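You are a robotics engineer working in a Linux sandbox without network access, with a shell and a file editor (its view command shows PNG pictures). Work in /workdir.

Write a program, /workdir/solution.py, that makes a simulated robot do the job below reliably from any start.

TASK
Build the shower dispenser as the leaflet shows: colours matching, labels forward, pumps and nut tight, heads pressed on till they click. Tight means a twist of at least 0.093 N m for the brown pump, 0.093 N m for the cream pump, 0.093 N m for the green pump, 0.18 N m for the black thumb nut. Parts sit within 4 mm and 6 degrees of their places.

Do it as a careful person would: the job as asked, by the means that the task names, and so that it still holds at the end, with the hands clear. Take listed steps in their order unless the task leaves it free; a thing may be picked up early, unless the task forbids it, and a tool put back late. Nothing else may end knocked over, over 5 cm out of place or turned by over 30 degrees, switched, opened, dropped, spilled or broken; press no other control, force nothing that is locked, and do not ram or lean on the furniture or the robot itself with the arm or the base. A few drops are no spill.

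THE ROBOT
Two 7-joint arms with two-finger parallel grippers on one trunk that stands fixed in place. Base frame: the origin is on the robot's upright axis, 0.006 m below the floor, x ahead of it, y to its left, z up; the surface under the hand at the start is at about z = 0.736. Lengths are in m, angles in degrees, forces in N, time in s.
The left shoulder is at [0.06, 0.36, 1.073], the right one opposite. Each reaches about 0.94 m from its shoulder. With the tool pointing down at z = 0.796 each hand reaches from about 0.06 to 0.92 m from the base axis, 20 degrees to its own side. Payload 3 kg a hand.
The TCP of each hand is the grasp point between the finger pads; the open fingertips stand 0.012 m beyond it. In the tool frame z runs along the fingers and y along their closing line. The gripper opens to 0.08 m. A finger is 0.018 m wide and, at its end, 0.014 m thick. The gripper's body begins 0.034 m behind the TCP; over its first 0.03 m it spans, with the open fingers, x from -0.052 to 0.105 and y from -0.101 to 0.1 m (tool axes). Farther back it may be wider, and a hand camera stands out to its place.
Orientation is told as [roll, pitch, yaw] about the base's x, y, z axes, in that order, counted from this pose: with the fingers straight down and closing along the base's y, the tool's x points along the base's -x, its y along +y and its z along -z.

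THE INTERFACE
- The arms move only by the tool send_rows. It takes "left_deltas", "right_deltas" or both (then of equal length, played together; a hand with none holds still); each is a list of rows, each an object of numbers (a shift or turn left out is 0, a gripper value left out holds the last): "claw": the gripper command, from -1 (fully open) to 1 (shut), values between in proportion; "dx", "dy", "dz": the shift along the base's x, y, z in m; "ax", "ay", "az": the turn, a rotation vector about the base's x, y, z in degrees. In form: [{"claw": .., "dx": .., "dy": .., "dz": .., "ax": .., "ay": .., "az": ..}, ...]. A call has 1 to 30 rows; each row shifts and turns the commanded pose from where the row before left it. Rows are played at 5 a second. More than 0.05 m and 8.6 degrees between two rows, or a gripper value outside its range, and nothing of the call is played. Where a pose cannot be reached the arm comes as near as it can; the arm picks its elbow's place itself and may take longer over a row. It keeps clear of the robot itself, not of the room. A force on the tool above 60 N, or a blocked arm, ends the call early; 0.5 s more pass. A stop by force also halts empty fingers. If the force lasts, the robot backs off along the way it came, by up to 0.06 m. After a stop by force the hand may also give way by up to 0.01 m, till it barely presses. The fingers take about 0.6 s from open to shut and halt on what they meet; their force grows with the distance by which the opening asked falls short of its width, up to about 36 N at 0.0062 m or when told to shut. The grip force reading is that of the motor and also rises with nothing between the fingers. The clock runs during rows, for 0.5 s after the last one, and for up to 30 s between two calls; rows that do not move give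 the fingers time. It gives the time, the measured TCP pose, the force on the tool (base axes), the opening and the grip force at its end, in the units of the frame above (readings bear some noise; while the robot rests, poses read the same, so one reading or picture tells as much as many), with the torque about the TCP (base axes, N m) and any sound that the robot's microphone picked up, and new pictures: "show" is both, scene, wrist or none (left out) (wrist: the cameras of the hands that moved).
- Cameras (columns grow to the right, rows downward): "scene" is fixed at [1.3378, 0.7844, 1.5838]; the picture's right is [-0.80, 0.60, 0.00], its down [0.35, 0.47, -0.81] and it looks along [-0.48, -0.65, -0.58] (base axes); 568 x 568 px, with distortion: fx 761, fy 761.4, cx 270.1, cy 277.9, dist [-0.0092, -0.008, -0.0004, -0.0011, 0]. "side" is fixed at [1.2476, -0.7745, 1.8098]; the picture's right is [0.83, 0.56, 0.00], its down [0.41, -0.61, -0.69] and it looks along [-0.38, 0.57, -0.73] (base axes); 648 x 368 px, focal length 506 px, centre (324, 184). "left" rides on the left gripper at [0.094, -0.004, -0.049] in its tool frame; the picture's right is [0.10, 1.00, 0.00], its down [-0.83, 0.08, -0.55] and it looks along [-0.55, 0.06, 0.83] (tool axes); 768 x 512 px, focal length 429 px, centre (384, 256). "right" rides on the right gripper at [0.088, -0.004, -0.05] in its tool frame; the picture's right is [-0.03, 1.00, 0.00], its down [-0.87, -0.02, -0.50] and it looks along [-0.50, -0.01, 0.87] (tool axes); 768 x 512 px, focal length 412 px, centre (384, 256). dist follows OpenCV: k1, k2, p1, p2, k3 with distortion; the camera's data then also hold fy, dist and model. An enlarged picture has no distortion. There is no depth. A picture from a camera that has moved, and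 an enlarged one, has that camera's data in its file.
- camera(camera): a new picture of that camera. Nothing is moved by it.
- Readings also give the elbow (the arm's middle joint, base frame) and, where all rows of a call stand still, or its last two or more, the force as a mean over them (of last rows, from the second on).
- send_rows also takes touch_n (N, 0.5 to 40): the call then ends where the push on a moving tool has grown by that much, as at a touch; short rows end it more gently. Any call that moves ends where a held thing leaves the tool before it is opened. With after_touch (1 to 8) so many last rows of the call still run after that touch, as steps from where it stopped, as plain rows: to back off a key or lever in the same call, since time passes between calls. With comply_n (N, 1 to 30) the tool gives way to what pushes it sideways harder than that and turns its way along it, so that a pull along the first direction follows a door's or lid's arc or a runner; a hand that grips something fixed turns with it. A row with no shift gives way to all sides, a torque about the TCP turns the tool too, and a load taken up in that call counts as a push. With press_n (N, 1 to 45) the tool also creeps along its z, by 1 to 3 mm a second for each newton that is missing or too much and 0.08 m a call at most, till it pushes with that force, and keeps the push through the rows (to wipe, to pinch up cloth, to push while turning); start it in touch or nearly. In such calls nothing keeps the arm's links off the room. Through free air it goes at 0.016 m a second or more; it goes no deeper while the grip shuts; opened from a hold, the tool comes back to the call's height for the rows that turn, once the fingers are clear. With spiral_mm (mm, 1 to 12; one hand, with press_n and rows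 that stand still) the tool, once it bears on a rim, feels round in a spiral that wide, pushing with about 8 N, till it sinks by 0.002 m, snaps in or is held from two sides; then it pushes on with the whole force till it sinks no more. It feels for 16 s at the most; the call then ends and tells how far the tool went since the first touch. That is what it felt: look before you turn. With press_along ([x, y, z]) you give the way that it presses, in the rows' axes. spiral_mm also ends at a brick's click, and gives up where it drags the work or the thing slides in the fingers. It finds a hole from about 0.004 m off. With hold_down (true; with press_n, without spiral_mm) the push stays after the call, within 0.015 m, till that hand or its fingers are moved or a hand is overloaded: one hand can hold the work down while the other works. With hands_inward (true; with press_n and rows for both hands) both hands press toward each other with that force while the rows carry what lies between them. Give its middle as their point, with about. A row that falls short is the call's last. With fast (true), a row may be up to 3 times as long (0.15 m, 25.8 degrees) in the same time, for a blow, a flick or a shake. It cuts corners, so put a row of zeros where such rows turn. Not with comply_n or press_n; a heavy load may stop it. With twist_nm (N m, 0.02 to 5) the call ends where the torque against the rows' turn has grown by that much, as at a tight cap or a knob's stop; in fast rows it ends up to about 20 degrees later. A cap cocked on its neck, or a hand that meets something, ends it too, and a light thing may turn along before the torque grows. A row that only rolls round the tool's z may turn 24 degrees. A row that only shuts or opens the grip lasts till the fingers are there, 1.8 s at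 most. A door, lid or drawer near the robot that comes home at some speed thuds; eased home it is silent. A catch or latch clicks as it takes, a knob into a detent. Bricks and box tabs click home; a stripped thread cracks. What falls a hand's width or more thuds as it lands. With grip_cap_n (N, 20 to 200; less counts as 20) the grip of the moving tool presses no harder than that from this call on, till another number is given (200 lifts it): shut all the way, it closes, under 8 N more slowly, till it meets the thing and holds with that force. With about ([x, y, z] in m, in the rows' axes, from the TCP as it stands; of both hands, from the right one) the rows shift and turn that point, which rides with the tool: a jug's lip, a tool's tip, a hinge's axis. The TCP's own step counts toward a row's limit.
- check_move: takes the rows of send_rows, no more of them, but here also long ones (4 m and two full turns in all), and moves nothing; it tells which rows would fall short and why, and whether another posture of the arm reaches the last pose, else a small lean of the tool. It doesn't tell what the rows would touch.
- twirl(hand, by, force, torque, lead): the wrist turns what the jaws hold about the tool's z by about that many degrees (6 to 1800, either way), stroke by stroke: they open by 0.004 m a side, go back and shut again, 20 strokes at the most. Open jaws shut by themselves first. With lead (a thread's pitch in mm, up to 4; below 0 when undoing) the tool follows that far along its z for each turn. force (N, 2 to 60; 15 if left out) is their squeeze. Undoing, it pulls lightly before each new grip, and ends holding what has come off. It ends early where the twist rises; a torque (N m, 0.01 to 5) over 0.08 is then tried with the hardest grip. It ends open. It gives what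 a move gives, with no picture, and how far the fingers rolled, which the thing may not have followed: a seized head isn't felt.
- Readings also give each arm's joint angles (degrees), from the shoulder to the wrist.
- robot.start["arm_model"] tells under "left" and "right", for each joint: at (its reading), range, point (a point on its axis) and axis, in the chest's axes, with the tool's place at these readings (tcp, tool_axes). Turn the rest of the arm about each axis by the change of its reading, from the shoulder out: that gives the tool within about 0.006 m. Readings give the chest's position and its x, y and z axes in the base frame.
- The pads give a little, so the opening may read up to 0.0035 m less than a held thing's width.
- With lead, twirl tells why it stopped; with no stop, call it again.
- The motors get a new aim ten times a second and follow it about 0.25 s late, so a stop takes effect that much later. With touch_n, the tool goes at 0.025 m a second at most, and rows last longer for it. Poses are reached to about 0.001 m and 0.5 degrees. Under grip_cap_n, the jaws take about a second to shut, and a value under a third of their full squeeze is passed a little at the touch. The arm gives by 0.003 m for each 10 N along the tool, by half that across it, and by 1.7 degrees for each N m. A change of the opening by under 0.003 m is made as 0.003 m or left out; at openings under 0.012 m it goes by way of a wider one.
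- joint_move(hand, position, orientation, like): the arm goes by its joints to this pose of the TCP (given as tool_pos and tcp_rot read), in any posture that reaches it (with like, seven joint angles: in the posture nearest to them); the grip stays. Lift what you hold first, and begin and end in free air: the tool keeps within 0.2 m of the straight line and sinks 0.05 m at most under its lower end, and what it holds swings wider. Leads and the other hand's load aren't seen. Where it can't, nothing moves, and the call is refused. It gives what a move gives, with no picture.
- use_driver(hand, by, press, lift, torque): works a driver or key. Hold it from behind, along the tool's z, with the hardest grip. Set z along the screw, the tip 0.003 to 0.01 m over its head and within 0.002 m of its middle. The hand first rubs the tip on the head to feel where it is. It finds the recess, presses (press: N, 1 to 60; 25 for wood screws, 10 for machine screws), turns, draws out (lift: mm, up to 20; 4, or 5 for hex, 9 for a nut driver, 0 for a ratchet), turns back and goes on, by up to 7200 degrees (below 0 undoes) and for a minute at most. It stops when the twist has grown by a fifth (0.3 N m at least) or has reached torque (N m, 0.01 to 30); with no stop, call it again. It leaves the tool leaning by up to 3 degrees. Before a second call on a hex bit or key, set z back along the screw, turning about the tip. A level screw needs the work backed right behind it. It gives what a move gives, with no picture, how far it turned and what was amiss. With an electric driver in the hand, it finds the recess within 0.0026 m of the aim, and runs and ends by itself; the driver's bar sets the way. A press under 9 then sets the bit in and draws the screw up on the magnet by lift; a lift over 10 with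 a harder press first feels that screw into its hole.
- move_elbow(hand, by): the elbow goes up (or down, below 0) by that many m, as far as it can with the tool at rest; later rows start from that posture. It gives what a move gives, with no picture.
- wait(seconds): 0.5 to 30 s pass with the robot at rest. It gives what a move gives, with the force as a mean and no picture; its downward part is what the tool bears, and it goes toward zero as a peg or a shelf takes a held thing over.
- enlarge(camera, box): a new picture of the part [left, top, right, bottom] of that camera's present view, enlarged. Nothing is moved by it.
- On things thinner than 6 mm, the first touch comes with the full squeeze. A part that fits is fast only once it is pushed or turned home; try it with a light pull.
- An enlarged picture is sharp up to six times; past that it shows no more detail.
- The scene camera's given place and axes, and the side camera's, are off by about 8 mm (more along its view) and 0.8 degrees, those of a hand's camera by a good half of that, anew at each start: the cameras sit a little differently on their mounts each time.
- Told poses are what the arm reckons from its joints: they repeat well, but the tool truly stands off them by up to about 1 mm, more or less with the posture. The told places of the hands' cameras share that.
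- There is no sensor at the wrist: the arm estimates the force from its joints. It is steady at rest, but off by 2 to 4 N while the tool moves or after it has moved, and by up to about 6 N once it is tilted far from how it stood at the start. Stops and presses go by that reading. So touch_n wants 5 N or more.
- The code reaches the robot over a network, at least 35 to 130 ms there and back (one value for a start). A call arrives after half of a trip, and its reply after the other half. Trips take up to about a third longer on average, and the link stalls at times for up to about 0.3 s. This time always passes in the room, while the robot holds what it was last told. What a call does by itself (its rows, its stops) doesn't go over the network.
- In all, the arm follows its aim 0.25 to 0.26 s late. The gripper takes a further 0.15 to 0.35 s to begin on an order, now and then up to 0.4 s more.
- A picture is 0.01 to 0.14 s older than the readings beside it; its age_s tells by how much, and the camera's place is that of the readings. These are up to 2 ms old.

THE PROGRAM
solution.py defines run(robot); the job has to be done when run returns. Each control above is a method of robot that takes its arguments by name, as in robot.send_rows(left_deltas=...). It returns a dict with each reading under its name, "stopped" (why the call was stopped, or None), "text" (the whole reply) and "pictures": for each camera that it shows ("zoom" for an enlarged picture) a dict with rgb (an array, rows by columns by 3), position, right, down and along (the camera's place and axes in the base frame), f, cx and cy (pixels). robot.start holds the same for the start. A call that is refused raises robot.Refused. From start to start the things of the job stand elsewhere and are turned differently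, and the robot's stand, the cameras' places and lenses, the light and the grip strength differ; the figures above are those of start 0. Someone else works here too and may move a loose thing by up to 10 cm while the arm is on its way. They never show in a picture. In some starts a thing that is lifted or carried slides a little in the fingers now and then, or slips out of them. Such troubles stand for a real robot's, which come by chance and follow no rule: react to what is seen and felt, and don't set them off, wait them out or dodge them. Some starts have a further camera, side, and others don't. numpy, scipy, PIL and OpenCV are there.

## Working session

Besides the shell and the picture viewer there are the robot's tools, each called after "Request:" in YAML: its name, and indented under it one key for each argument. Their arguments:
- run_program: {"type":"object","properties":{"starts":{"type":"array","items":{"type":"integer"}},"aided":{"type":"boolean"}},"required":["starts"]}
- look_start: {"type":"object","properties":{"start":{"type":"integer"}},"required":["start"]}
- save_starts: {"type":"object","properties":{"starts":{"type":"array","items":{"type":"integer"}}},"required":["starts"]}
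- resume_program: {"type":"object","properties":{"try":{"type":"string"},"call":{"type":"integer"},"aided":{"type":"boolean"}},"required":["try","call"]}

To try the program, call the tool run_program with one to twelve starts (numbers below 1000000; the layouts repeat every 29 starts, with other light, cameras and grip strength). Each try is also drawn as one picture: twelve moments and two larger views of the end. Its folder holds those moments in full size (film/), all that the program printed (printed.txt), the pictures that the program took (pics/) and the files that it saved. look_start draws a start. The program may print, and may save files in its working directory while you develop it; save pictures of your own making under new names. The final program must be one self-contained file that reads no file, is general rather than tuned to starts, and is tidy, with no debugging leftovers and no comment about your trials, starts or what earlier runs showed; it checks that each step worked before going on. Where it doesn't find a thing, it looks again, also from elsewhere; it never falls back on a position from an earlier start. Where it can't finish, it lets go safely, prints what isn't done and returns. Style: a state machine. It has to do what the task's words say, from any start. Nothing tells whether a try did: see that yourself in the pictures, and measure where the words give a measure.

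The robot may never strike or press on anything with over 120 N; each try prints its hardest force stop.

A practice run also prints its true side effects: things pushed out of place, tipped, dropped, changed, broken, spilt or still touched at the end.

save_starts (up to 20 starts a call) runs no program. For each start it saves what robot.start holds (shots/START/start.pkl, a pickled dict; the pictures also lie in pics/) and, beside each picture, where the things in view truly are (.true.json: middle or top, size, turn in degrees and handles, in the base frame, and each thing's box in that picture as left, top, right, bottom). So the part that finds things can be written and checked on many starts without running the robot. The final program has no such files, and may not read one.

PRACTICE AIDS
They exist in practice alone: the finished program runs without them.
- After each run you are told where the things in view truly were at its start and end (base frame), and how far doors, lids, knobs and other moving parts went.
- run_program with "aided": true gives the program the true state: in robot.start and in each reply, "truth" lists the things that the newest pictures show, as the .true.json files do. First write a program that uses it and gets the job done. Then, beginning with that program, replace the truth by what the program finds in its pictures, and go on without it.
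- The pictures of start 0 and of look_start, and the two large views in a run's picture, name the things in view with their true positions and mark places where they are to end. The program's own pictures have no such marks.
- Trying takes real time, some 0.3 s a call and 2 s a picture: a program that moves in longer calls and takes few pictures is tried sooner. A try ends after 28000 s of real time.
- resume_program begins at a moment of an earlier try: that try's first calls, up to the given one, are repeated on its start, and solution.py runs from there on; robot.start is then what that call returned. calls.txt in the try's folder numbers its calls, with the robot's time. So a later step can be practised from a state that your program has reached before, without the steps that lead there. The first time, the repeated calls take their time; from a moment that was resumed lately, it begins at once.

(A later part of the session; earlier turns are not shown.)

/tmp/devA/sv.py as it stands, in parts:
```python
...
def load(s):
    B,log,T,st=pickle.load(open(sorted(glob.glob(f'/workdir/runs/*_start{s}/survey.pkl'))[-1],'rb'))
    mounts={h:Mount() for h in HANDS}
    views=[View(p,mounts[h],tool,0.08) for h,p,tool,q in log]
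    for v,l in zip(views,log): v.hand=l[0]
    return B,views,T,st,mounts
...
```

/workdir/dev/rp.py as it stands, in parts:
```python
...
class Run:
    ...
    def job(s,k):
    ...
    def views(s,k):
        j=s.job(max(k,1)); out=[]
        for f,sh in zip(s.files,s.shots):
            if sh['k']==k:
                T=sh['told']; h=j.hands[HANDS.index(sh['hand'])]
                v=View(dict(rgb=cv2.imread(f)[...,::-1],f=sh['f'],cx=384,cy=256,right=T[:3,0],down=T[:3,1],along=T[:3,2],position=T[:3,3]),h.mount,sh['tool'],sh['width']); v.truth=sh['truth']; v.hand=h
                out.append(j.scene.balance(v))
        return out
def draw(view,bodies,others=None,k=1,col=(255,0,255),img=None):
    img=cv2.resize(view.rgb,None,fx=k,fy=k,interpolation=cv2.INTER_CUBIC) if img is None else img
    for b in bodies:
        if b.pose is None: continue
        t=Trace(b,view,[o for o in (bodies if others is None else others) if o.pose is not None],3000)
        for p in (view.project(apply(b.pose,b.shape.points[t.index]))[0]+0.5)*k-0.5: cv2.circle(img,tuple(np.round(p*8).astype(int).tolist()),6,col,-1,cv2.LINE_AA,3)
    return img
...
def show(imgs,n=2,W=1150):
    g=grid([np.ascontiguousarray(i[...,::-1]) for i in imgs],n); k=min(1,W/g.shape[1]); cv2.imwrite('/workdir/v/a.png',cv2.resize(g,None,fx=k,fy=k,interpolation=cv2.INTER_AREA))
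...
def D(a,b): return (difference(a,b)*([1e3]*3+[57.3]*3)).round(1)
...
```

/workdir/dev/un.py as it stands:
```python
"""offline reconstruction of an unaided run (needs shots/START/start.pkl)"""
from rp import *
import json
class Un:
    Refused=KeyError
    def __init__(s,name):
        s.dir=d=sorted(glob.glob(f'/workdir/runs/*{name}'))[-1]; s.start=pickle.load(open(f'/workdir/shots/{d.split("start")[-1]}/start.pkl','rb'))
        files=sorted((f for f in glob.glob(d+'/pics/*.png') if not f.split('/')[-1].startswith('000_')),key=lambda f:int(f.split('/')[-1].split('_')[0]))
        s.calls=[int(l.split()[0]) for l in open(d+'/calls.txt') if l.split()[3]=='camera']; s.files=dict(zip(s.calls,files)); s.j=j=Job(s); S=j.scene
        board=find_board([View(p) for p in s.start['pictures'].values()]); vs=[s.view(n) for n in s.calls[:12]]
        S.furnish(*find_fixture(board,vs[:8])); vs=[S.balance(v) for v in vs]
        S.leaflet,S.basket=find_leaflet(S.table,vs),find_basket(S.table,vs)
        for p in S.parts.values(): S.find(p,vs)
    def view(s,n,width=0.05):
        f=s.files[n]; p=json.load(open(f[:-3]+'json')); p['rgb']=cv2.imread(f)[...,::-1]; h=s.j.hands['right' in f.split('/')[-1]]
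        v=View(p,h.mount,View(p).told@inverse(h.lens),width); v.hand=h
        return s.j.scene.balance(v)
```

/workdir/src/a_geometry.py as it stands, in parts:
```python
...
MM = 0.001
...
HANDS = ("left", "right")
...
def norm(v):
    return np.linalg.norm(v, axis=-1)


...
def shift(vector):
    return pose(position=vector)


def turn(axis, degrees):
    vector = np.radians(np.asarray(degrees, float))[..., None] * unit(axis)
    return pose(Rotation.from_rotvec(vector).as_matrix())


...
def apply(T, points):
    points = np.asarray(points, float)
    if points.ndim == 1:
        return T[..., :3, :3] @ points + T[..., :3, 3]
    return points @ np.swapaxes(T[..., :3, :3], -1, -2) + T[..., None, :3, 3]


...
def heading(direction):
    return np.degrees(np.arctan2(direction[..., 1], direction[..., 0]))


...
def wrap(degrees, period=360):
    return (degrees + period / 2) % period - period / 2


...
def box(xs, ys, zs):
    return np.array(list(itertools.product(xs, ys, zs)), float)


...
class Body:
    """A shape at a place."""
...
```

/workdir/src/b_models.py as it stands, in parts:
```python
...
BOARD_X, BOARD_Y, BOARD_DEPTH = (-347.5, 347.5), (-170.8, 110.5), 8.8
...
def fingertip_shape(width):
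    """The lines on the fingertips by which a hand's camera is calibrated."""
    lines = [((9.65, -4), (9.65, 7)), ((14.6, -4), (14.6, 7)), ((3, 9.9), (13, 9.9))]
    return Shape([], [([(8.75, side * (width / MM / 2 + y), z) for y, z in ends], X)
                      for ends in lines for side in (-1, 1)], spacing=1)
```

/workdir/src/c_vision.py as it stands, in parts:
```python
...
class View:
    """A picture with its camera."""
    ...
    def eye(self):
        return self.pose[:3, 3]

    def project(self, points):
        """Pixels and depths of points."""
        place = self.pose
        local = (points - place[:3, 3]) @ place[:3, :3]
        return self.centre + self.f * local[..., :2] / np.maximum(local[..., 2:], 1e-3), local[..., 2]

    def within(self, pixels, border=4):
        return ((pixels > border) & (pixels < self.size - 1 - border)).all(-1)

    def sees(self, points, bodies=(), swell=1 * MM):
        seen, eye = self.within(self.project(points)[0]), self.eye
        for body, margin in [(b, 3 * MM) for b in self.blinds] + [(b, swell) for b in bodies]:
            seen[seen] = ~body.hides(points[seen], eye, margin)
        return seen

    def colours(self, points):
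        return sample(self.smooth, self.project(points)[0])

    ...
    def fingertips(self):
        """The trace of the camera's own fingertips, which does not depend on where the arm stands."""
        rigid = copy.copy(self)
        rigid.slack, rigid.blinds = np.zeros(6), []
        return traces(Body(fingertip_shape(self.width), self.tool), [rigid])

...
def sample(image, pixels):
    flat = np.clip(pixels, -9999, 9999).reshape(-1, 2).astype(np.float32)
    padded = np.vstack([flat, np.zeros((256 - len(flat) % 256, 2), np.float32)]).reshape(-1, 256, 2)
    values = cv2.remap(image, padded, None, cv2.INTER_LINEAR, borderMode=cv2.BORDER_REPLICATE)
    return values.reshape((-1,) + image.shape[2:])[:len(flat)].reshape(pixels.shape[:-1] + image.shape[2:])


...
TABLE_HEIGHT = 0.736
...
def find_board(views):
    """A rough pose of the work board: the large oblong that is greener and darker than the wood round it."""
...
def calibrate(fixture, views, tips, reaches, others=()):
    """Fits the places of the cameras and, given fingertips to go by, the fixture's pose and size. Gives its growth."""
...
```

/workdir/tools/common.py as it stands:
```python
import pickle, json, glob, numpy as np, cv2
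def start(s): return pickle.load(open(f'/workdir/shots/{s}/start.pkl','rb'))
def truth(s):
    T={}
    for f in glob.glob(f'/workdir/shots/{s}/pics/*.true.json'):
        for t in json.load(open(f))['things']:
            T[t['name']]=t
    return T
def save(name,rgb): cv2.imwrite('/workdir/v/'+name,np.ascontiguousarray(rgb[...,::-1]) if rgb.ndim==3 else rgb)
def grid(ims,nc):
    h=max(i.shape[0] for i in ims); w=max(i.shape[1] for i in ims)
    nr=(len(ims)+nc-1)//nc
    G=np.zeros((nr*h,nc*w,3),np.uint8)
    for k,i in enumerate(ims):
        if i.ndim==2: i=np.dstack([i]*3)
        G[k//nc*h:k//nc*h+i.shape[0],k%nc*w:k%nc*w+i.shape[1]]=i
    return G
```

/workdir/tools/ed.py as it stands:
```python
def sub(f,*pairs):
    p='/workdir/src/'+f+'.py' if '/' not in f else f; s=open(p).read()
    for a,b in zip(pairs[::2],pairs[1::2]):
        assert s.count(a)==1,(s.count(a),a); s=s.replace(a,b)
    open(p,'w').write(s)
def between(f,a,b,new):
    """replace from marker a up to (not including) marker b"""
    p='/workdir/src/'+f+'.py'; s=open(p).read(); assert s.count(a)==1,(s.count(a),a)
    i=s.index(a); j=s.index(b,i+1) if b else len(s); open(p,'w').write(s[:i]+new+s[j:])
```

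Request:
save_starts:
  starts: [3019,3020,3021,3022,3023,3024,3025,3026,3027,3028,3029,3030,3031,3032,3033,3034,3035,3036,3037,3038]

```text
shots/3019: start.pkl, pics/000_scene.true.json, pics/000_right.true.json, pics/000_left.true.json, pics/000_side.true.json
shots/3020: start.pkl, pics/000_scene.true.json, pics/000_right.true.json, pics/000_left.true.json, pics/000_side.true.json
shots/3021: start.pkl, pics/000_scene.true.json, pics/000_right.true.json, pics/000_left.true.json, pics/000_side.true.json
shots/3022: start.pkl, pics/000_scene.true.json, pics/000_right.true.json, pics/000_left.true.json, pics/000_side.true.json
shots/3023: start.pkl, pics/000_scene.true.json, pics/000_right.true.json, pics/000_left.true.json, pics/000_side.true.json
shots/3024: start.pkl, pics/000_scene.true.json, pics/000_right.true.json, pics/000_left.true.json, pics/000_side.true.json
shots/3025: start.pkl, pics/000_scene.true.json, pics/000_right.true.json, pics/000_left.true.json, pics/000_side.true.json
shots/3026: start.pkl, pics/000_scene.true.json, pics/000_right.true.json, pics/000_left.true.json, pics/000_side.true.json
shots/3027: start.pkl, pics/000_scene.true.json, pics/000_right.true.json, pics/000_left.true.json, pics/000_side.true.json
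shots/3028: start.pkl, pics/000_scene.true.json, pics/000_right.true.json, pics/000_left.true.json, pics/000_side.true.json
shots/3029: start.pkl, pics/000_scene.true.json, pics/000_right.true.json, pics/000_left.true.json, pics/000_side.true.json
shots/3030: start.pkl, pics/000_scene.true.json, pics/000_right.true.json, pics/000_left.true.json, pics/000_side.true.json
shots/3031: start.pkl, pics/000_scene.true.json, pics/000_right.true.json, pics/000_left.true.json, pics/000_side.true.json
shots/3032: start.pkl, pics/000_scene.true.json, pics/000_right.true.json, pics/000_left.true.json, pics/000_side.true.json
shots/3033: start.pkl, pics/000_scene.true.json, pics/000_right.true.json, pics/000_left.true.json, pics/000_side.true.json
shots/3034: start.pkl, pics/000_scene.true.json, pics/000_right.true.json, pics/000_left.true.json, pics/000_side.true.json
shots/3035: start.pkl, pics/000_scene.true.json, pics/000_right.true.json, pics/000_left.true.json, pics/000_side.true.json
shots/3036: start.pkl, pics/000_scene.true.json, pics/000_right.true.json, pics/000_left.true.json, pics/000_side.true.json
shots/3037: start.pkl, pics/000_scene.true.json, pics/000_right.true.json, pics/000_left.true.json, pics/000_side.true.json
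shots/3038: start.pkl, pics/000_scene.true.json, pics/000_right.true.json, pics/000_left.true.json, pics/000_side.true.json
```

Request:
save_starts:
  starts: [3039,3040,3041,3042,3043,3044,3045,3046,3047,3048,3049,3050,3051,3052,3053,3054,3055,3056,3057,3058]

```text
shots/3039: start.pkl, pics/000_scene.true.json, pics/000_right.true.json, pics/000_left.true.json, pics/000_side.true.json
shots/3040: start.pkl, pics/000_scene.true.json, pics/000_right.true.json, pics/000_left.true.json, pics/000_side.true.json
shots/3041: start.pkl, pics/000_scene.true.json, pics/000_right.true.json, pics/000_left.true.json, pics/000_side.true.json
shots/3042: start.pkl, pics/000_scene.true.json, pics/000_right.true.json, pics/000_left.true.json, pics/000_side.true.json
shots/3043: start.pkl, pics/000_scene.true.json, pics/000_right.true.json, pics/000_left.true.json, pics/000_side.true.json
shots/3044: start.pkl, pics/000_scene.true.json, pics/000_right.true.json, pics/000_left.true.json, pics/000_side.true.json
shots/3045: start.pkl, pics/000_scene.true.json, pics/000_right.true.json, pics/000_left.true.json, pics/000_side.true.json
shots/3046: start.pkl, pics/000_scene.true.json, pics/000_right.true.json, pics/000_left.true.json, pics/000_side.true.json
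shots/3047: start.pkl, pics/000_scene.true.json, pics/000_right.true.json, pics/000_left.true.json, pics/000_side.true.json
shots/3048: start.pkl, pics/000_scene.true.json, pics/000_right.true.json, pics/000_left.true.json, pics/000_side.true.json
shots/3049: start.pkl, pics/000_scene.true.json, pics/000_right.true.json, pics/000_left.true.json, pics/000_side.true.json
shots/3050: start.pkl, pics/000_scene.true.json, pics/000_right.true.json, pics/000_left.true.json, pics/000_side.true.json
shots/3051: start.pkl, pics/000_scene.true.json, pics/000_right.true.json, pics/000_left.true.json, pics/000_side.true.json
shots/3052: start.pkl, pics/000_scene.true.json, pics/000_right.true.json, pics/000_left.true.json, pics/000_side.true.json
shots/3053: start.pkl, pics/000_scene.true.json, pics/000_right.true.json, pics/000_left.true.json, pics/000_side.true.json
shots/3054: start.pkl, pics/000_scene.true.json, pics/000_right.true.json, pics/000_left.true.json, pics/000_side.true.json
shots/3055: start.pkl, pics/000_scene.true.json, pics/000_right.true.json, pics/000_left.true.json, pics/000_side.true.json
shots/3056: start.pkl, pics/000_scene.true.json, pics/000_right.true.json, pics/000_left.true.json, pics/000_side.true.json
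shots/3057: start.pkl, pics/000_scene.true.json, pics/000_right.true.json, pics/000_left.true.json, pics/000_side.true.json
shots/3058: start.pkl, pics/000_scene.true.json, pics/000_right.true.json, pics/000_left.true.json, pics/000_side.true.json
```

Request:
save_starts:
  starts: [3059,3060,3061,3062,3063,3064,3065,3066,3067,3068,3069,3070,3071,3072,3073,3074,3075,3076,3077,3078]

```text
shots/3059: start.pkl, pics/000_scene.true.json, pics/000_right.true.json, pics/000_left.true.json, pics/000_side.true.json
shots/3060: start.pkl, pics/000_scene.true.json, pics/000_right.true.json, pics/000_left.true.json, pics/000_side.true.json
shots/3061: start.pkl, pics/000_scene.true.json, pics/000_right.true.json, pics/000_left.true.json, pics/000_side.true.json
shots/3062: start.pkl, pics/000_scene.true.json, pics/000_right.true.json, pics/000_left.true.json, pics/000_side.true.json
shots/3063: start.pkl, pics/000_scene.true.json, pics/000_right.true.json, pics/000_left.true.json, pics/000_side.true.json
shots/3064: start.pkl, pics/000_scene.true.json, pics/000_right.true.json, pics/000_left.true.json, pics/000_side.true.json
shots/3065: start.pkl, pics/000_scene.true.json, pics/000_right.true.json, pics/000_left.true.json, pics/000_side.true.json
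shots/3066: start.pkl, pics/000_scene.true.json, pics/000_right.true.json, pics/000_left.true.json, pics/000_side.true.json
shots/3067: start.pkl, pics/000_scene.true.json, pics/000_right.true.json, pics/000_left.true.json, pics/000_side.true.json
shots/3068: start.pkl, pics/000_scene.true.json, pics/000_right.true.json, pics/000_left.true.json, pics/000_side.true.json
shots/3069: start.pkl, pics/000_scene.true.json, pics/000_right.true.json, pics/000_left.true.json, pics/000_side.true.json
shots/3070: start.pkl, pics/000_scene.true.json, pics/000_right.true.json, pics/000_left.true.json, pics/000_side.true.json
shots/3071: start.pkl, pics/000_scene.true.json, pics/000_right.true.json, pics/000_left.true.json, pics/000_side.true.json
shots/3072: start.pkl, pics/000_scene.true.json, pics/000_right.true.json, pics/000_left.true.json, pics/000_side.true.json
shots/3073: start.pkl, pics/000_scene.true.json, pics/000_right.true.json, pics/000_left.true.json, pics/000_side.true.json
shots/3074: start.pkl, pics/000_scene.true.json, pics/000_right.true.json, pics/000_left.true.json, pics/000_side.true.json
shots/3075: start.pkl, pics/000_scene.true.json, pics/000_right.true.json, pics/000_left.true.json, pics/000_side.true.json
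shots/3076: start.pkl, pics/000_scene.true.json, pics/000_right.true.json, pics/000_left.true.json, pics/000_side.true.json
shots/3077: start.pkl, pics/000_scene.true.json, pics/000_right.true.json, pics/000_left.true.json, pics/000_side.true.json
shots/3078: start.pkl, pics/000_scene.true.json, pics/000_right.true.json, pics/000_left.true.json, pics/000_side.true.json
```

Request:
save_starts:
  starts: [3079,3080,3081,3082,3083,3084,3085,3086,3087,3088,3089,3090,3091,3092,3093,3094,3095,3096,3097,3098]

```text
shots/3079: start.pkl, pics/000_scene.true.json, pics/000_right.true.json, pics/000_left.true.json, pics/000_side.true.json
shots/3080: start.pkl, pics/000_scene.true.json, pics/000_right.true.json, pics/000_left.true.json, pics/000_side.true.json
shots/3081: start.pkl, pics/000_scene.true.json, pics/000_right.true.json, pics/000_left.true.json, pics/000_side.true.json
shots/3082: start.pkl, pics/000_scene.true.json, pics/000_right.true.json, pics/000_left.true.json, pics/000_side.true.json
shots/3083: start.pkl, pics/000_scene.true.json, pics/000_right.true.json, pics/000_left.true.json, pics/000_side.true.json
shots/3084: start.pkl, pics/000_scene.true.json, pics/000_right.true.json, pics/000_left.true.json, pics/000_side.true.json
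shots/3085: start.pkl, pics/000_scene.true.json, pics/000_right.true.json, pics/000_left.true.json, pics/000_side.true.json
shots/3086: start.pkl, pics/000_scene.true.json, pics/000_right.true.json, pics/000_left.true.json, pics/000_side.true.json
shots/3087: start.pkl, pics/000_scene.true.json, pics/000_right.true.json, pics/000_left.true.json, pics/000_side.true.json
shots/3088: start.pkl, pics/000_scene.true.json, pics/000_right.true.json, pics/000_left.true.json, pics/000_side.true.json
shots/3089: start.pkl, pics/000_scene.true.json, pics/000_right.true.json, pics/000_left.true.json, pics/000_side.true.json
shots/3090: start.pkl, pics/000_scene.true.json, pics/000_right.true.json, pics/000_left.true.json, pics/000_side.true.json
shots/3091: start.pkl, pics/000_scene.true.json, pics/000_right.true.json, pics/000_left.true.json, pics/000_side.true.json
shots/3092: start.pkl, pics/000_scene.true.json, pics/000_right.true.json, pics/000_left.true.json, pics/000_side.true.json
shots/3093: start.pkl, pics/000_scene.true.json, pics/000_right.true.json, pics/000_left.true.json, pics/000_side.true.json
shots/3094: start.pkl, pics/000_scene.true.json, pics/000_right.true.json, pics/000_left.true.json, pics/000_side.true.json
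shots/3095: start.pkl, pics/000_scene.true.json, pics/000_right.true.json, pics/000_left.true.json, pics/000_side.true.json
shots/3096: start.pkl, pics/000_scene.true.json, pics/000_right.true.json, pics/000_left.true.json, pics/000_side.true.json
shots/3097: start.pkl, pics/000_scene.true.json, pics/000_right.true.json, pics/000_left.true.json, pics/000_side.true.json
shots/3098: start.pkl, pics/000_scene.true.json, pics/000_right.true.json, pics/000_left.true.json, pics/000_side.true.json
```

```bash
cd /workdir; ls shots | wc -l; sed -n 347,470p src/c_vision.py; python tools/lg.py 052_start2013 44 170 | cut -c1-190
```

```text
142
        fixture = max(ways, key=lambda body: agreement(body, views, reach=5 * MM))
        for reaches in ((8, 6, 4), (3, 2, 1.2)):
            scale *= calibrate(fixture, views, tips, reaches)
            fixture.shape = fixture_shape(scale)
        if agreement(fixture, views) > least:
            return fixture, scale
    return None


# ---------------------------------------------------------------- the things round the board

def edge_support(starts, ends, views):
    """How well the views show a straight edge between each of these pairs of points."""
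    points = np.linspace(*np.broadcast_arrays(starts, ends), 24)
    hits = total = 0
    for view in views:
        pixels = view.project(points)[0]
        seen = view.within(pixels)
        way = np.round(heading(pixels[-1] - pixels[0]) / 22.5).astype(int) % 8
        column, row = np.moveaxis(np.clip(pixels.round(), 0, view.size - 1).astype(int), -1, 0)
        hits = hits + (seen * np.exp(-(view.edge_distances[way, row, column] / 8) ** 2)).sum(0)
        total = total + seen.sum(0)
    return hits / (total + 20)


def find_leaflet(table, views):
    """The leaflet on its stand behind the board, or None. table is the fixture's frame, lowered to the table's top."""
    feet = table @ shift(box([0], np.arange(0.125, 0.3, 0.002), [0]))[:, None] @ turn(Z, np.arange(-15, 15, 0.5))
    support = edge_support(apply(feet, -0.17 * X), apply(feet, 0.17 * X), views)
    foot = feet[np.unravel_index(support.argmax(), support.shape)]
    middles, _, scales = box(np.arange(-0.2, 0.2, 0.002), [0], np.arange(0.85, 1.3, 0.006)).T
    places = foot @ shift(np.outer(middles, X) - np.outer(scales, (LEAFLET_SIDE[0][0] + 1) * MM * Y))
    face = [(side * LEAFLET_HALF, *LEAFLET_SIDE[k]) for side, k in ((-1, 0), (-1, 1), (1, 1), (1, 0))]
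    corners = apply(places, np.multiply.outer(scales * MM, face))
    support = np.cbrt((edge_support(corners[:, :-1], corners[:, 1:], views) + 0.03).prod(1))
    best = (support * scales).argmax()
    leaflet = Body(leaflet_shape(scales[best]), places[best])
    leaflet.shape = leaflet_shape(scales[best] * fit(leaflet, views, (4, 3), freedom=LEVEL, stretch=True))
    return leaflet if support[best] > 0.25 else None


def find_basket(table, views):
    """The basket, by its rim round the blue cloth in it."""
    cells = box(np.arange(-0.9, 0.9, 0.01), np.arange(-0.4, 0.4, 0.01), [0.04])
    blue = np.zeros(len(cells))
    for view in (view for view in views if view.tool is not None):
        blue += view.sees(apply(table, cells)) * (view.shows("blue", apply(table, cells)) - 0.5)
    if (blue > 0).sum() < 30:
        return None
    cloth = np.median(cells[blue > 0], axis=0) * [1, 1, 0]
    offsets, heights, best = np.arange(0.08, 0.2, 0.0015), np.arange(0.072, 0.105, 0.002), (0, None)
    for yaw in np.arange(-10, 11):
        place = table @ shift(cloth) @ turn(Z, yaw)
        sides, middles = place @ turn(Z, [0, 90, 180, 270]), box(offsets, [0], heights)
        support = edge_support(apply(sides, middles - 0.08 * Y), apply(sides, middles + 0.08 * Y), views)
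        likely = np.abs(offsets - np.array([0.12, 0.155, 0.12, 0.155])[:, None]) < 0.04
        support = (support.reshape(4, len(offsets), -1) + 0.3 * offsets[:, None]) * likely[..., None]
        score = support.max(1).sum(0)
        if score.max() > best[0]:
            east, north, west, south = offsets[support[..., score.argmax()].argmax(1)] + 2 * MM
            shape = basket_shape((east + west) / 2 / MM, (north + south) / 2 / MM, heights[score.argmax()] / MM + 1)
            best = (score.max(), Body(shape, place @ shift([(east - west) / 2, (north - south) / 2, 0])))
    return best[1]
44 APPRO cpu tilt 86.1/86 err [-0.6 -0.1 -0.1] yaw -170.5 cpu 0
46 GAUGE cpu tilt 86.1/86 err [0.5 0.3 0.4] yaw -169.3 hold [ 0.1 -0.1 -0.1 0.3 0.1 0.8]
48 AIM cpu tilt 0.1/0 err [-0.9 1. 0.1] yaw -116.4 misfit 4.8 93.5 0.1 0.0 mate [-2.3 -4.4] hold [ 5.1 0. -0.1 1.1 6.4 0.5]
49 INSER cpu misfit 3.1 14.4 0.4 0.0 False pecks 7
49 Trouble: the cream pump does not go into its place
51 GAUGE cpu tilt 0.2/0 err [-0.3 1.1 0.7] yaw -116.9 misfit 4.5 93.0 0.2 0.0 hold [ 5. -0.2 0.1 1.6 6. 0.7]
52 PLAN cpu seat right lean 76 w 30.1 cost 4.2 [ 1. 5. 15.]
54 AIM cpu tilt 0.3/0 err [-0.1 0.7 0.3] yaw -117.3 misfit 0.6 92.6 0.3 0.0 mate [ 0. -0.] hold [-0.1 -0.1 0.6 0.3 -0.1 0.1]
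55 INSER cpu misfit 2.6 5.5 0.1 0.0 False pecks 8
57 SCREW cpu misfit 0.7 0.1 0.0 0.0 cpu 0
58 INSPE cpu tilt 0.7/0 err [-0.4 0.2 -0.1] yaw 152.6 misfit 0.2 -1.5 0.7 0.0
59 JUDGE cpu DONE
61 INSPE bpu tilt 87.0/87 err [ 0.1 -0.3 0.5] yaw -168.7
63 PLAN bpu seat left lean 60 w 29.5 cost 4.6 [ 0. 4. 11.]
64 APPRO bpu tilt 87.0/87 err [-0.9 3.4 0.5] yaw -169.1 cpu 0
66 GAUGE bpu tilt 86.7/87 err [-1.2 4.8 1.1] yaw -170.6 hold [-0.1 -2.6 -2.4 0. 0.4 0.5]
68 AIM bpu tilt 0.1/3 err [-1.2 4.5 3.3] yaw -110.7 misfit 1.2 92.6 0.1 0.0 mate [ 0.1 -0.2] hold [-0.5 -3.3 -1.7 0.4 0.1 3.8]
69 INSER bpu misfit 1.8 8.5 0.6 0.0 False pecks 5
71 SCREW bpu misfit 1.5 5.1 0.0 0.0 cpu 0
72 INSPE bpu LOST[0.677, -0.096, 0.817]
74 SEARC bpu tilt 1.0/0 err [-3.7 4.6 6. ] yaw -3.2 misfit 3.0 4.6 1.0 0.0 cpu 23
75 INSPE bpu LOST[0.677, -0.096, 0.817]
77 SEARC bpu tilt 0.2/0 err [-0. -0.1 0.1] yaw -2.6 misfit 3.4 -1.3 0.2 0.0 cpu 15
78 INSPE bpu tilt 0.2/0 err [-0.2 0.5 -0.4] yaw -4.3 misfit 0.4 -1.8 0.2 0.0
79 JUDGE bpu DONE
81 INSPE gpu tilt 86.7/87 err [-1.6 1. -1.5] yaw -10.5
84 CONTR gpu spot left lean 120 w 11.2 cost 8.3 [ -0. 3. -18.] SWIVEL cpu 21
85 APPRO gpu tilt 86.7/87 err [-2.2 0.4 -1.5] yaw -9.5 cpu 0
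86 Trouble: the fingers did not get the green pump
89 INSPE gpu tilt 86.9/87 err [-0.3 2.3 1.6] yaw -12.3
92 PLAN gpu spot left lean 100 w 3.8 cost 5.1 [ 0. 3. -39.]
93 APPRO gpu tilt 86.9/87 err [3.2 1. 1.6] yaw -10.2 cpu 0
95 GAUGE gpu tilt 86.8/86 err [ 2.4 -1.8 1. ] yaw -18.3 hold [ 0. 0.6 -0.9 0. -0.1 0.8]
97 AIM gpu tilt 90.0/89 err [2.5 2. 1.5] yaw -4.5 hold [ 0.1 0.8 -0.8 0. -0.1 0.1]
100 INSPE gpu tilt 86.6/86 err [-0.3 2.3 -0.6] yaw -11.3
103 PLAN gpu rack left lean 100 w 29.5 cost 3.8 [0. 5. 8.]
104 APPRO gpu tilt 86.6/86 err [-1.3 -0.1 -0.6] yaw -10.5 cpu 0
104 Trouble: the green pump is not where it was
107 INSPE gpu tilt 86.0/86 err [ 0.9 -3.4 -1.2] yaw -11.6
110 SEARC bnu tilt 0.0/0 err [0.4 1.2 2.1] yaw 142.8 cpu 2
111 INSPE bnu LOST[0.83, 0.172, 0.748]
113 SEARC bnu tilt 0.0/0 err [ 1.4 -0.5 2.1] yaw -79.8 cpu 4
114 INSPE bnu tilt 0.0/0 err [2.3 1.6 2.1] yaw -73.1
116 PLAN bnu spot left lean 10 w 23.0 cost 1.9 [ 1. 1. 19.] cpu 10
117 APPRO bnu tilt 0.0/0 err [ 4.6 -1.4 2.1] yaw -73.2 cpu 0
117 Trouble: the black nut is not where it was
120 INSPE gpu tilt 86.3/86 err [1.3 1.8 0.3] yaw -10.9
123 PLAN gpu rack left lean 90 w 29.5 cost 2.7 [0. 2. 8.]
124 APPRO gpu tilt 86.3/86 err [ 1.3 -2.6 0.3] yaw -11.1 cpu 0
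126 GAUGE gpu tilt 86.6/87 err [ 0.8 -2.3 1.9] yaw -6.1 hold [ 1.3 -2.6 -1.2 -0.1 -0.4 -0.1]
128 AIM gpu tilt 0.3/1 err [2.8 1.7 2.3] yaw -69.1 hold [ 1.3 -3. -1.7 -0.1 -0.6 0.3]
129 INSER gpu misfit 246.6 -15.0 0.1 0.0 False pecks 5
131 INSPE gpu LOST[0.645, 0.266, 0.799]
133 SEARC gpu tilt 0.9/0 err [-5. -0.2 -2.7] yaw -75.3 cpu 2
134 INSPE gpu LOST[0.645, 0.266, 0.799]
136 SEARC gpu tilt 1.4/0 err [-4.9 -0.2 -2.8] yaw -51.8 cpu 2
137 INSPE gpu LOST[0.645, 0.266, 0.799]
139 SEARC gpu tilt 1.0/0 err [-5. 0.1 -2.7] yaw -71.0 cpu 3
140 INSPE gpu LOST[0.645, 0.266, 0.799]
142 SEARC gpu tilt 0.8/0 err [-4.6 -0.5 -2.8] yaw -51.9 cpu 3
143 INSPE gpu tilt 3.3/0 err [-4. -1. 1.] yaw -80.1
146 PLAN gpu seat left lean 0 w 29.5 cost 0.7 [ 0. 0. 18.]
147 APPRO gpu tilt 3.3/0 err [-4.5 -0.2 1. ] yaw -80.4 cpu 0
149 GAUGE gpu tilt 2.0/2 err [-3.4 -1.1 2.9] yaw -77.0 hold [-1.6 -2.2 -1.3 -2.1 -2.7 -2.4]
151 AIM gpu tilt 0.4/0 err [-3.5 1.5 3.4] yaw -76.1 misfit 7.1 92.7 0.4 0.0 mate [-0.1 0.7] hold [-1.4 -2.3 -1.4 -2.3 -2.8 -3.6]
152 INSER gpu misfit 0.3 8.1 0.2 0.0 False pecks 1
154 SCREW gpu misfit 2.6 5.0 0.0 0.0 cpu 0
155 INSPE gpu LOST[0.687, 0.026, 0.817]
157 SEARC gpu tilt 4.5/0 err [-3. -1.6 -1.4] yaw 166.9 misfit 4.0 -2.9 4.5 0.0 cpu 3
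158 INSPE gpu LOST[0.687, 0.026, 0.817]
160 SEARC gpu tilt 0.9/0 err [ 2.4 0.6 -0.5] yaw 168.8 misfit 2.4 -1.9 0.9 0.0 cpu 3
161 INSPE gpu tilt 1.5/0 err [2.4 1.2 1.1] yaw 171.3 misfit 1.9 -0.3 1.5 0.0
162 JUDGE gpu DONE
164 SEARC bnu tilt 0.0/0 err [-0.5 1.4 2.1] yaw 173.5 cpu 2
165 INSPE bnu tilt 0.0/0 err [-2.1 2. 2.1] yaw 151.5
167 PLAN bnu spot left lean 10 w 23.0 cost 2.0 [-1. -0. 19.]
168 APPRO bnu tilt 0.0/0 err [-2.9 -0.1 2.1] yaw 151.5 cpu 0
168 Trouble: the black nut is not where it was
```

```bash
cd /workdir && cat > dev/fb.py <<'E'
from un import *
import os,re
def truth_board(st):
    for f in glob.glob(f'/workdir/shots/{st}/pics/*.true.json'):
        t=json.load(open(f)); t=t if isinstance(t,list) else t.get('things') or t.get('truth')
        for x in t:
            if x['name']=='dispenser work board': return x
def fb(views,margins,dark=-0.25):
    cell = 0.008
    xs, ys = np.arange(0.1, 1.3, cell), np.arange(-1.0, 1.0, cell)
    floor = np.stack(np.meshgrid(xs, ys, [TABLE_HEIGHT], indexing="ij"), -1)[:, :, 0]
    votes = np.zeros(floor.shape[:2]+(len(margins),), np.float32); counts=np.zeros(floor.shape[:2],np.float32)
    for view in views:
        pixels = view.project(floor)[0]
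        seen = view.within(pixels)
        colour = np.log(sample(cv2.blur(view.smooth, (5, 5)), pixels) + 4)
        green, light = colour[..., 1] - colour[..., 0], colour[..., 0]
        if seen.sum() > 500:
            wood = seen & (light >= np.percentile(light[seen], 60))
            green, light = green - np.median(green[wood]), light - np.median(light[wood])
            votes += seen[...,None] * np.where((green[...,None] > margins) & ((light < dark) & (light > -1.4))[...,None], 1, -1)
            counts += seen
    votes /= np.maximum(counts, 1)[...,None]
    patch = np.stack(np.meshgrid(*[np.arange(-55, 56) * cell] * 2, [0], indexing="ij"), -1)[:, :, 0]
    half = np.array([np.ptp(BOARD_X), np.ptp(BOARD_Y)]) * MM / 2
    best = [(-np.inf, None)]*len(margins)
    for yaw in range(0, 180, 2):
        outside = (np.abs(patch @ turn(Z, yaw)[:3, :2]) - half).max(-1)
        mask = (outside < 0) * 1.0 - ((outside > 0.01) & (outside < 0.06))
        score = cv2.filter2D(votes, -1, (mask / np.abs(mask).sum()).astype(np.float32), borderType=cv2.BORDER_CONSTANT)
        for k in range(len(margins)):
            if score[...,k].max() > best[k][0]: best[k] = (score[...,k].max(), floor.reshape(-1, 3)[score[...,k].argmax()], yaw)
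    return best
if __name__=='__main__':
  for st in sorted(map(int,os.listdir('/workdir/shots')))[int(sys.argv[1])::2]:
    s=pickle.load(open(f'/workdir/shots/{st}/start.pkl','rb')); P=s['pictures']; t=truth_board(st); line=f'{st:5d} L{st%29:2d} '
    for names in (list(P),[n for n in P if n!='side']):
        b=fb([View(P[n]) for n in names],np.array([0.15,0.07,0,-0.07])); ref=max(b,key=lambda x:x[0])
        c,y=(np.array(t['centre']),t['yaw']) if t else (ref[1],ref[2])
        line+=' '.join(f'{x[0]:.2f}/{norm((x[1]-c)[:2])/MM:3.0f}/{wrap(x[2]-y,180):3.0f}' for x in b)+(' | ' if t else ' ? ')
    B=shift(ref[1])@turn(Z,ref[2])
    for n in HANDS:
        v=View(P[n]); pts=apply(B,box(np.linspace(-.3,.3,60),np.linspace(-.12,.12,24),[0])); w=apply(B,box(np.linspace(-.4,.4,60),[-.2,-.17,.17,.2],[0]))
        line+=' '.join(str(np.median(v.colours(q[v.sees(q)]),0).round().astype(int)) if v.sees(q).sum()>20 else '[-]' for q in (pts,w))+' '
    print(line,flush=True)
E
cd dev; export OPENBLAS_NUM_THREADS=1; (python fb.py 0 > /tmp/f0 2>&1 & python fb.py 1 > /tmp/f1 2>&1; wait); cat /tmp/f0 /tmp/f1 | sed 's/L /L0/' > /tmp/f; wc -l /tmp/f; python - <<'E'
import re
L=[l.rstrip() for l in open('/tmp/f')]
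rows=[]
for l in L:
    m=re.findall(r'(-?\d\.\d\d)/ *(\d+)/ *(-?\d+)',l)
    if len(m)!=8: print('??',l); continue
    m=[(float(a),int(b),int(c)) for a,b,c in m]; rows.append((l,m))
print('lowest old score'); [print(l) for l,m in sorted(rows,key=lambda r:min(r[1][1][0],r[1][5][0]))[:12]]
print('lowest best'); [print(l) for l,m in sorted(rows,key=lambda r:min(max(r[1][:4])[0],max(r[1][4:])[0]))[:5]]
print('largest err of best'); [print(l) for l,m in sorted(rows,key=lambda r:-max(max(r[1][:4])[1]+5*abs(max(r[1][:4])[2]),max(r[1][4:])[1]+5*abs(max(r[1][4:])[2])))[:6]]
print('largest err of old'); [print(l) for l,m in sorted(rows,key=lambda r:-max(r[1][1][1]+5*abs(r[1][1][2]),r[1][5][1]+5*abs(r[1][5][2])))[:6]]
E
```

```text
142 /tmp/f
lowest old score
 2015 L14 0.04/1169/ 53 0.09/ 12/  1 0.55/  6/  1 0.62/  3/ -1 | 0.14/832/ 63 0.13/889/ 63 0.53/  6/  1 0.59/ 12/  1 | [135 148 112] [252 251 180] [146 145 126] [254 239 189]
 3057 L12 0.09/1048/ 69 0.09/1048/ 69 0.25/  3/ -1 0.55/ 11/ -1 | 0.13/956/-55 0.13/956/-55 0.17/  5/ -1 0.53/  3/ -1 | [121 122 101] [216 212 138] [142 147 124] [254 254 161]
 3054 L09 0.06/1294/ 17 0.10/ 12/  1 0.32/ 10/  1 0.57/  3/  1 | 0.13/599/ 47 0.13/599/ 47 0.22/  3/  1 0.51/ 10/  1 | [120 127  99] [220 214 144] [128 131 104] [249 233 174]
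 3059 L14 0.12/957/ 19 0.12/957/ 19 0.54/ 12/ -3 0.61/ 12/ -3 | 0.13/751/ 65 0.13/741/ 65 0.55/ 17/ -1 0.62/ 19/ -3 | [174 165 118] [156 154 115] [167 176 146] [255 255 184]
 3011 L24 0.26/  2/ -2 0.38/  2/ -2 0.65/  2/ -2 0.69/  2/ -2 | 0.19/  2/ -2 0.30/  2/ -2 0.63/  2/ -2 0.67/  2/ -2 | [156 155 134] [254 228 182] [134 138 117] [249 213 156]
 3022 L06 -0.01/1345/-33 0.35/ 11/ -1 0.56/  8/ -1 0.61/  8/ -1 | 0.13/609/ 37 0.30/ 11/ -1 0.54/  8/ -1 0.59/  8/ -1 | [132 132 112] [244 221 165] [141 144 115] [249 234 159]
 3018 L02 0.33/ 14/ -1 0.44/ 14/ -1 0.62/ 22/ -1 0.62/ 22/ -1 | 0.25/ 22/  3 0.34/ 22/  1 0.59/ 22/  1 0.60/ 25/  1 | [131 143 115] [255 231 178] [142 142 125] [254 230 180]
 3082 L08 0.21/840/  4 0.42/ 15/  0 0.52/ 15/  0 0.52/ 23/ -2 | 0.21/ 10/ -2 0.56/ 15/ -2 0.63/ 23/ -2 0.62/ 31/ -2 | [118 122  99] [235 209 132] [83 86 78] [180 163 123]
 3049 L04 0.42/  6/ -1 0.54/  6/ -1 0.59/  6/ -1 0.57/  6/ -1 | 0.35/  6/ -1 0.44/  6/ -1 0.52/  6/ -1 0.50/  6/ -1 | [108 109  97] [243 201 147] [101  83  61] [250 210 134]
 3061 L16 0.01/915/-79 0.46/  5/ -1 0.54/  5/ -1 0.60/  5/ -1 | 0.13/943/-49 0.46/  5/ -1 0.52/  3/ -1 0.58/  5/ -1 | [136 130 123] [208 179 125] [123 131 109] [194 183 106]
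 3007 L20 0.07/921/  1 0.50/  3/  1 0.64/  3/  1 0.71/  3/  1 | 0.12/628/ 43 0.48/  3/  1 0.63/  3/  1 0.72/  3/  1 | [139 148 122] [254 250 170] [133 124 110] [248 202 138]
    7 L07 0.05/407/-11 0.49/  2/ -1 0.62/ 10/ -1 0.62/ 12/  1 | 0.12/590/ 35 0.48/  7/ -1 0.63/  7/ -1 0.66/  7/  1 | [128 122 100] [252 212 134] [114 111  94] [230 192 126]
lowest best
 3054 L09 0.06/1294/ 17 0.10/ 12/  1 0.32/ 10/  1 0.57/  3/  1 | 0.13/599/ 47 0.13/599/ 47 0.22/  3/  1 0.51/ 10/  1 | [120 127  99] [220 214 144] [128 131 104] [249 233 174]
 3049 L04 0.42/  6/ -1 0.54/  6/ -1 0.59/  6/ -1 0.57/  6/ -1 | 0.35/  6/ -1 0.44/  6/ -1 0.52/  6/ -1 0.50/  6/ -1 | [108 109  97] [243 201 147] [101  83  61] [250 210 134]
 3082 L08 0.21/840/  4 0.42/ 15/  0 0.52/ 15/  0 0.52/ 23/ -2 | 0.21/ 10/ -2 0.56/ 15/ -2 0.63/ 23/ -2 0.62/ 31/ -2 | [118 122  99] [235 209 132] [83 86 78] [180 163 123]
 3057 L12 0.09/1048/ 69 0.09/1048/ 69 0.25/  3/ -1 0.55/ 11/ -1 | 0.13/956/-55 0.13/956/-55 0.17/  5/ -1 0.53/  3/ -1 | [121 122 101] [216 212 138] [142 147 124] [254 254 161]
   18 L18 0.29/  6/ -4 0.55/  5/  0 0.64/ 12/  0 0.61/  5/  0 | 0.22/ 18/ -4 0.49/ 14/  0 0.56/ 14/  0 0.55/ 21/  0 | [135 140 114] [213 185 116] [136 144 125] [217 190 125]
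largest err of best
 3070 L25 0.37/ 13/ -2 0.49/  6/ -2 0.55/  6/ -2 0.56/  6/ -4 | 0.47/ 28/ -2 0.57/ 20/ -4 0.62/ 20/ -4 0.63/ 28/ -4 | [ 99 100  87] [154 126  89] [105  99  76] [137 122  85]
 3058 L13 0.38/  5/ -1 0.58/  3/ -1 0.63/  3/ -1 0.63/  3/ -1 | 0.32/ 13/  1 0.56/ 30/ -3 0.60/ 30/ -3 0.60/  3/ -1 | [119 119 103] [234 200 143] [106 120  98] [223 210 132]
   37 L08 0.61/ 29/ -2 0.69/ 29/ -2 0.71/ 29/ -2 0.70/ 29/ -2 | 0.61/ 35/ -2 0.68/ 29/ -2 0.71/ 29/ -2 0.70/ 29/ -2 | [84 92 73] [178 153 122] [74 76 66] [172 140 120]
 3001 L14 0.63/  8/ -1 0.63/  8/ -1 0.62/  8/ -1 0.59/  6/ -1 | 0.63/ 31/ -1 0.62/ 31/ -1 0.59/ 23/ -1 0.57/ 15/  1 | [ 95  99 103] [192 152 127] [112 121 111] [217 180 139]
 3059 L14 0.12/957/ 19 0.12/957/ 19 0.54/ 12/ -3 0.61/ 12/ -3 | 0.13/751/ 65 0.13/741/ 65 0.55/ 17/ -1 0.62/ 19/ -3 | [174 165 118] [156 154 115] [167 176 146] [255 255 184]
 3082 L08 0.21/840/  4 0.42/ 15/  0 0.52/ 15/  0 0.52/ 23/ -2 | 0.21/ 10/ -2 0.56/ 15/ -2 0.63/ 23/ -2 0.62/ 31/ -2 | [118 122  99] [235 209 132] [83 86 78] [180 163 123]
largest err of old
 3057 L12 0.09/1048/ 69 0.09/1048/ 69 0.25/  3/ -1 0.55/ 11/ -1 | 0.13/956/-55 0.13/956/-55 0.17/  5/ -1 0.53/  3/ -1 | [121 122 101] [216 212 138] [142 147 124] [254 254 161]
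 2015 L14 0.04/1169/ 53 0.09/ 12/  1 0.55/  6/  1 0.62/  3/ -1 | 0.14/832/ 63 0.13/889/ 63 0.53/  6/  1 0.59/ 12/  1 | [135 148 112] [252 251 180] [146 145 126] [254 239 189]
 3059 L14 0.12/957/ 19 0.12/957/ 19 0.54/ 12/ -3 0.61/ 12/ -3 | 0.13/751/ 65 0.13/741/ 65 0.55/ 17/ -1 0.62/ 19/ -3 | [174 165 118] [156 154 115] [167 176 146] [255 255 184]
 3054 L09 0.06/1294/ 17 0.10/ 12/  1 0.32/ 10/  1 0.57/  3/  1 | 0.13/599/ 47 0.13/599/ 47 0.22/  3/  1 0.51/ 10/  1 | [120 127  99] [220 214 144] [128 131 104] [249 233 174]
 3058 L13 0.38/  5/ -1 0.58/  3/ -1 0.63/  3/ -1 0.63/  3/ -1 | 0.32/ 13/  1 0.56/ 30/ -3 0.60/ 30/ -3 0.60/  3/ -1 | [119 119 103] [234 200 143] [106 120  98] [223 210 132]
 3070 L25 0.37/ 13/ -2 0.49/  6/ -2 0.55/  6/ -2 0.56/  6/ -4 | 0.47/ 28/ -2 0.57/ 20/ -4 0.62/ 20/ -4 0.63/ 28/ -4 | [ 99 100  87] [154 126  89] [105  99  76] [137 122  85]
```

```bash
cd /workdir/tools && cat > e10.py <<'E'
from ed import *
between('c_vision','def find_board(views):','def calibrate(','''def find_board(views):
    """A rough pose of the work board: the large oblong that is darker than the wood round it, and about as green
    as that or greener, depending on the light."""
    cell, greenness = 0.008, np.array([0.07, -0.07, -0.2])
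    xs, ys = np.arange(0.1, 1.3, cell), np.arange(-1.0, 1.0, cell)
    floor = np.stack(np.meshgrid(xs, ys, [TABLE_HEIGHT], indexing="ij"), -1)
    votes = counts = np.zeros(floor.shape[:2] + greenness.shape)
    for view in views:
        pixels = view.project(floor)[0]
        seen = view.within(pixels)
        colour = np.log(sample(cv2.blur(view.smooth, (5, 5)), pixels) + 4)
        green, light = colour[..., 1] - colour[..., 0], colour[..., 0]
        if seen.sum() > 500:
            wood = seen & (light >= np.percentile(light[seen], 60))
            green, light = green - np.median(green[wood]), light - np.median(light[wood])
            votes = votes + seen * np.where((green > greenness) & (light < -0.25) & (light > -1.4), 1, -1)
            counts = counts + seen
    votes = np.float32(votes / np.maximum(counts, 1))
    patch = np.stack(np.meshgrid(*[np.arange(-55, 56) * cell] * 2, [0], indexing="ij"), -1)[:, :, 0]
    half = np.array([np.ptp(BOARD_X), np.ptp(BOARD_Y)]) * MM / 2
    best = (-np.inf, None)
    for yaw in range(0, 180, 2):
        outside = (np.abs(patch @ turn(Z, yaw)[:3, :2]) - half).max(-1)
        mask = (outside < 0) * 1.0 - ((outside > 0.01) & (outside < 0.06))
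        score = cv2.filter2D(votes, -1, np.float32(mask / np.abs(mask).sum()), borderType=cv2.BORDER_CONSTANT).max(-1)
        if score.max() > best[0]:
            best = (score.max(), shift(floor.reshape(-1, 3)[score.argmax()]) @ turn(Z, yaw))
    return best[1] if best[0] > 0.25 else None


''')
E
PYTHONPATH=. python e10.py; cd ../dev; cat > fb2.py <<'E'
from fb import *
for st in sorted(map(int,os.listdir('/workdir/shots')))[int(sys.argv[1])::2]:
    s=pickle.load(open(f'/workdir/shots/{st}/start.pkl','rb')); P=s['pictures']; t=truth_board(st)
    ref=max(fb([View(p) for p in P.values()],np.array([0.0,-0.07])),key=lambda x:x[0]) if not t else None
    c,y=(np.array(t['centre']),t['yaw']) if t else (ref[1],ref[2])
    for names in (list(P),[n for n in P if n!='side']):
        b=find_board([View(P[n]) for n in names])
        if b is None or norm((b[:3,3]-c)[:2])>0.027 or abs(wrap(heading(b[:3,0])-y,180))>3.9: print(st,len(names),b is not None and (round(norm((b[:3,3]-c)[:2])/MM),round(wrap(heading(b[:3,0])-y,180))))
E
export OPENBLAS_NUM_THREADS=1; (python fb2.py 0 & python fb2.py 1; wait); head -20 ../runs/052_start2013/log.txt | cut -c1-200; python - <<'E'
from rp import *
R=Run('052_start2013'); j=R.job(1); S=j.scene; vs=R.views(0)
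for h in j.hands: print(h.name,D(np.eye(4),h.mount.pose))
out=[]
for v in vs[:4]+vs[4:6]:
    im=draw(v,[S.fixture,S.holder]); im=draw(v,[Body(fingertip_shape(v.width),v.tool)],[],img=im,col=(0,255,255)) if False else im
    for t in v.fingertips():
        for p in t.view.project(apply(t.body.pose,t.body.shape.points[t.index]))[0]: cv2.circle(im,tuple(np.round(p*8).astype(int).tolist()),6,(0,255,255),-1,cv2.LINE_AA,3)
    out.append(im)
show(out,2,1536)
E
```

```text
25 4 (13, -4)
25 3 (13, -4)
37 4 (29, -2)
37 3 (29, -2)
39 3 (483, -10)
3050 4 (10, -4)
3070 4 (6, -4)
3070 3 (20, -4)
3082 3 (31, -2)
34 4 (14, -4)
3041 4 (5, -4)
3041 3 (6, -4)
3063 4 (906, -86)
3093 3 (41, -1)
[0] SURVEY  t=0
   #1 l send_ [0.0, 0.0, 156.0] {w: 50.0} z 1.1498 F [1.6, 0.9, -1.4] Tz -0.19 w 49.9 g 0.1  | 
   #2 r send_ [0.0, 0.0, 132.9] {w: 50.0} z 1.1504 F [0.6, -0.7, -1.4] Tz -0.11 w 49.9 g 0.0  | 
    = 
      steel plate tilt 0.0/0 err [ 0.8 -0.2  1.3] yaw 0.0 True 
      brown bottle tilt 0.0/0 err [-0.  -0.9  2.2] yaw -179.9 False 
      cream bottle tilt 0.0/0 err [-0.4 -0.5  2.2] yaw -0.1 True 
      green bottle tilt 0.0/0 err [-0.4 -0.7  2.2] yaw 179.8 False 
      brown pump tilt 86.9/87 err [ 0.3 -0.2  3.1] yaw -168.7 True 
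      cream pump tilt 86.9/87 err [-0.8 -0.3  2.3] yaw -172.4 True 
      green pump tilt 86.6/87 err [-0.9  0.4  2.3] yaw -10.2 True 
      black nut tilt 0.0/0 err [0.4 0.6 2.1] yaw 170.1 True 
      brown head tilt 0.0/0 err [-0.5  0.7  1.9] yaw 0.1 True 
      cream head tilt 0.0/0 err [-0.4 -0.4  1.9] yaw -0.1 True 
      green head tilt 0.0/0 err [-0.3  1.2  1.9] yaw -0.3 True [] 0.0009921225754680137 4 cpu 72
[1] CHOOSE  t=77
    = cpu 7
[2] INSPECT green bottle t=77
    = tilt 0.0/0 err [-0.2 -0.2  2.2] yaw -0.2 True holder err [-0.6 -0.4  2.1] -0.2 cpu 2
[3] JUDGE green bottle t=115
left [ 0.7  3.6  0.6 -0.1  0.3  0.3]
right [-3.8  1.9 -9.9 -0.5 -0.3 -0. ]
```

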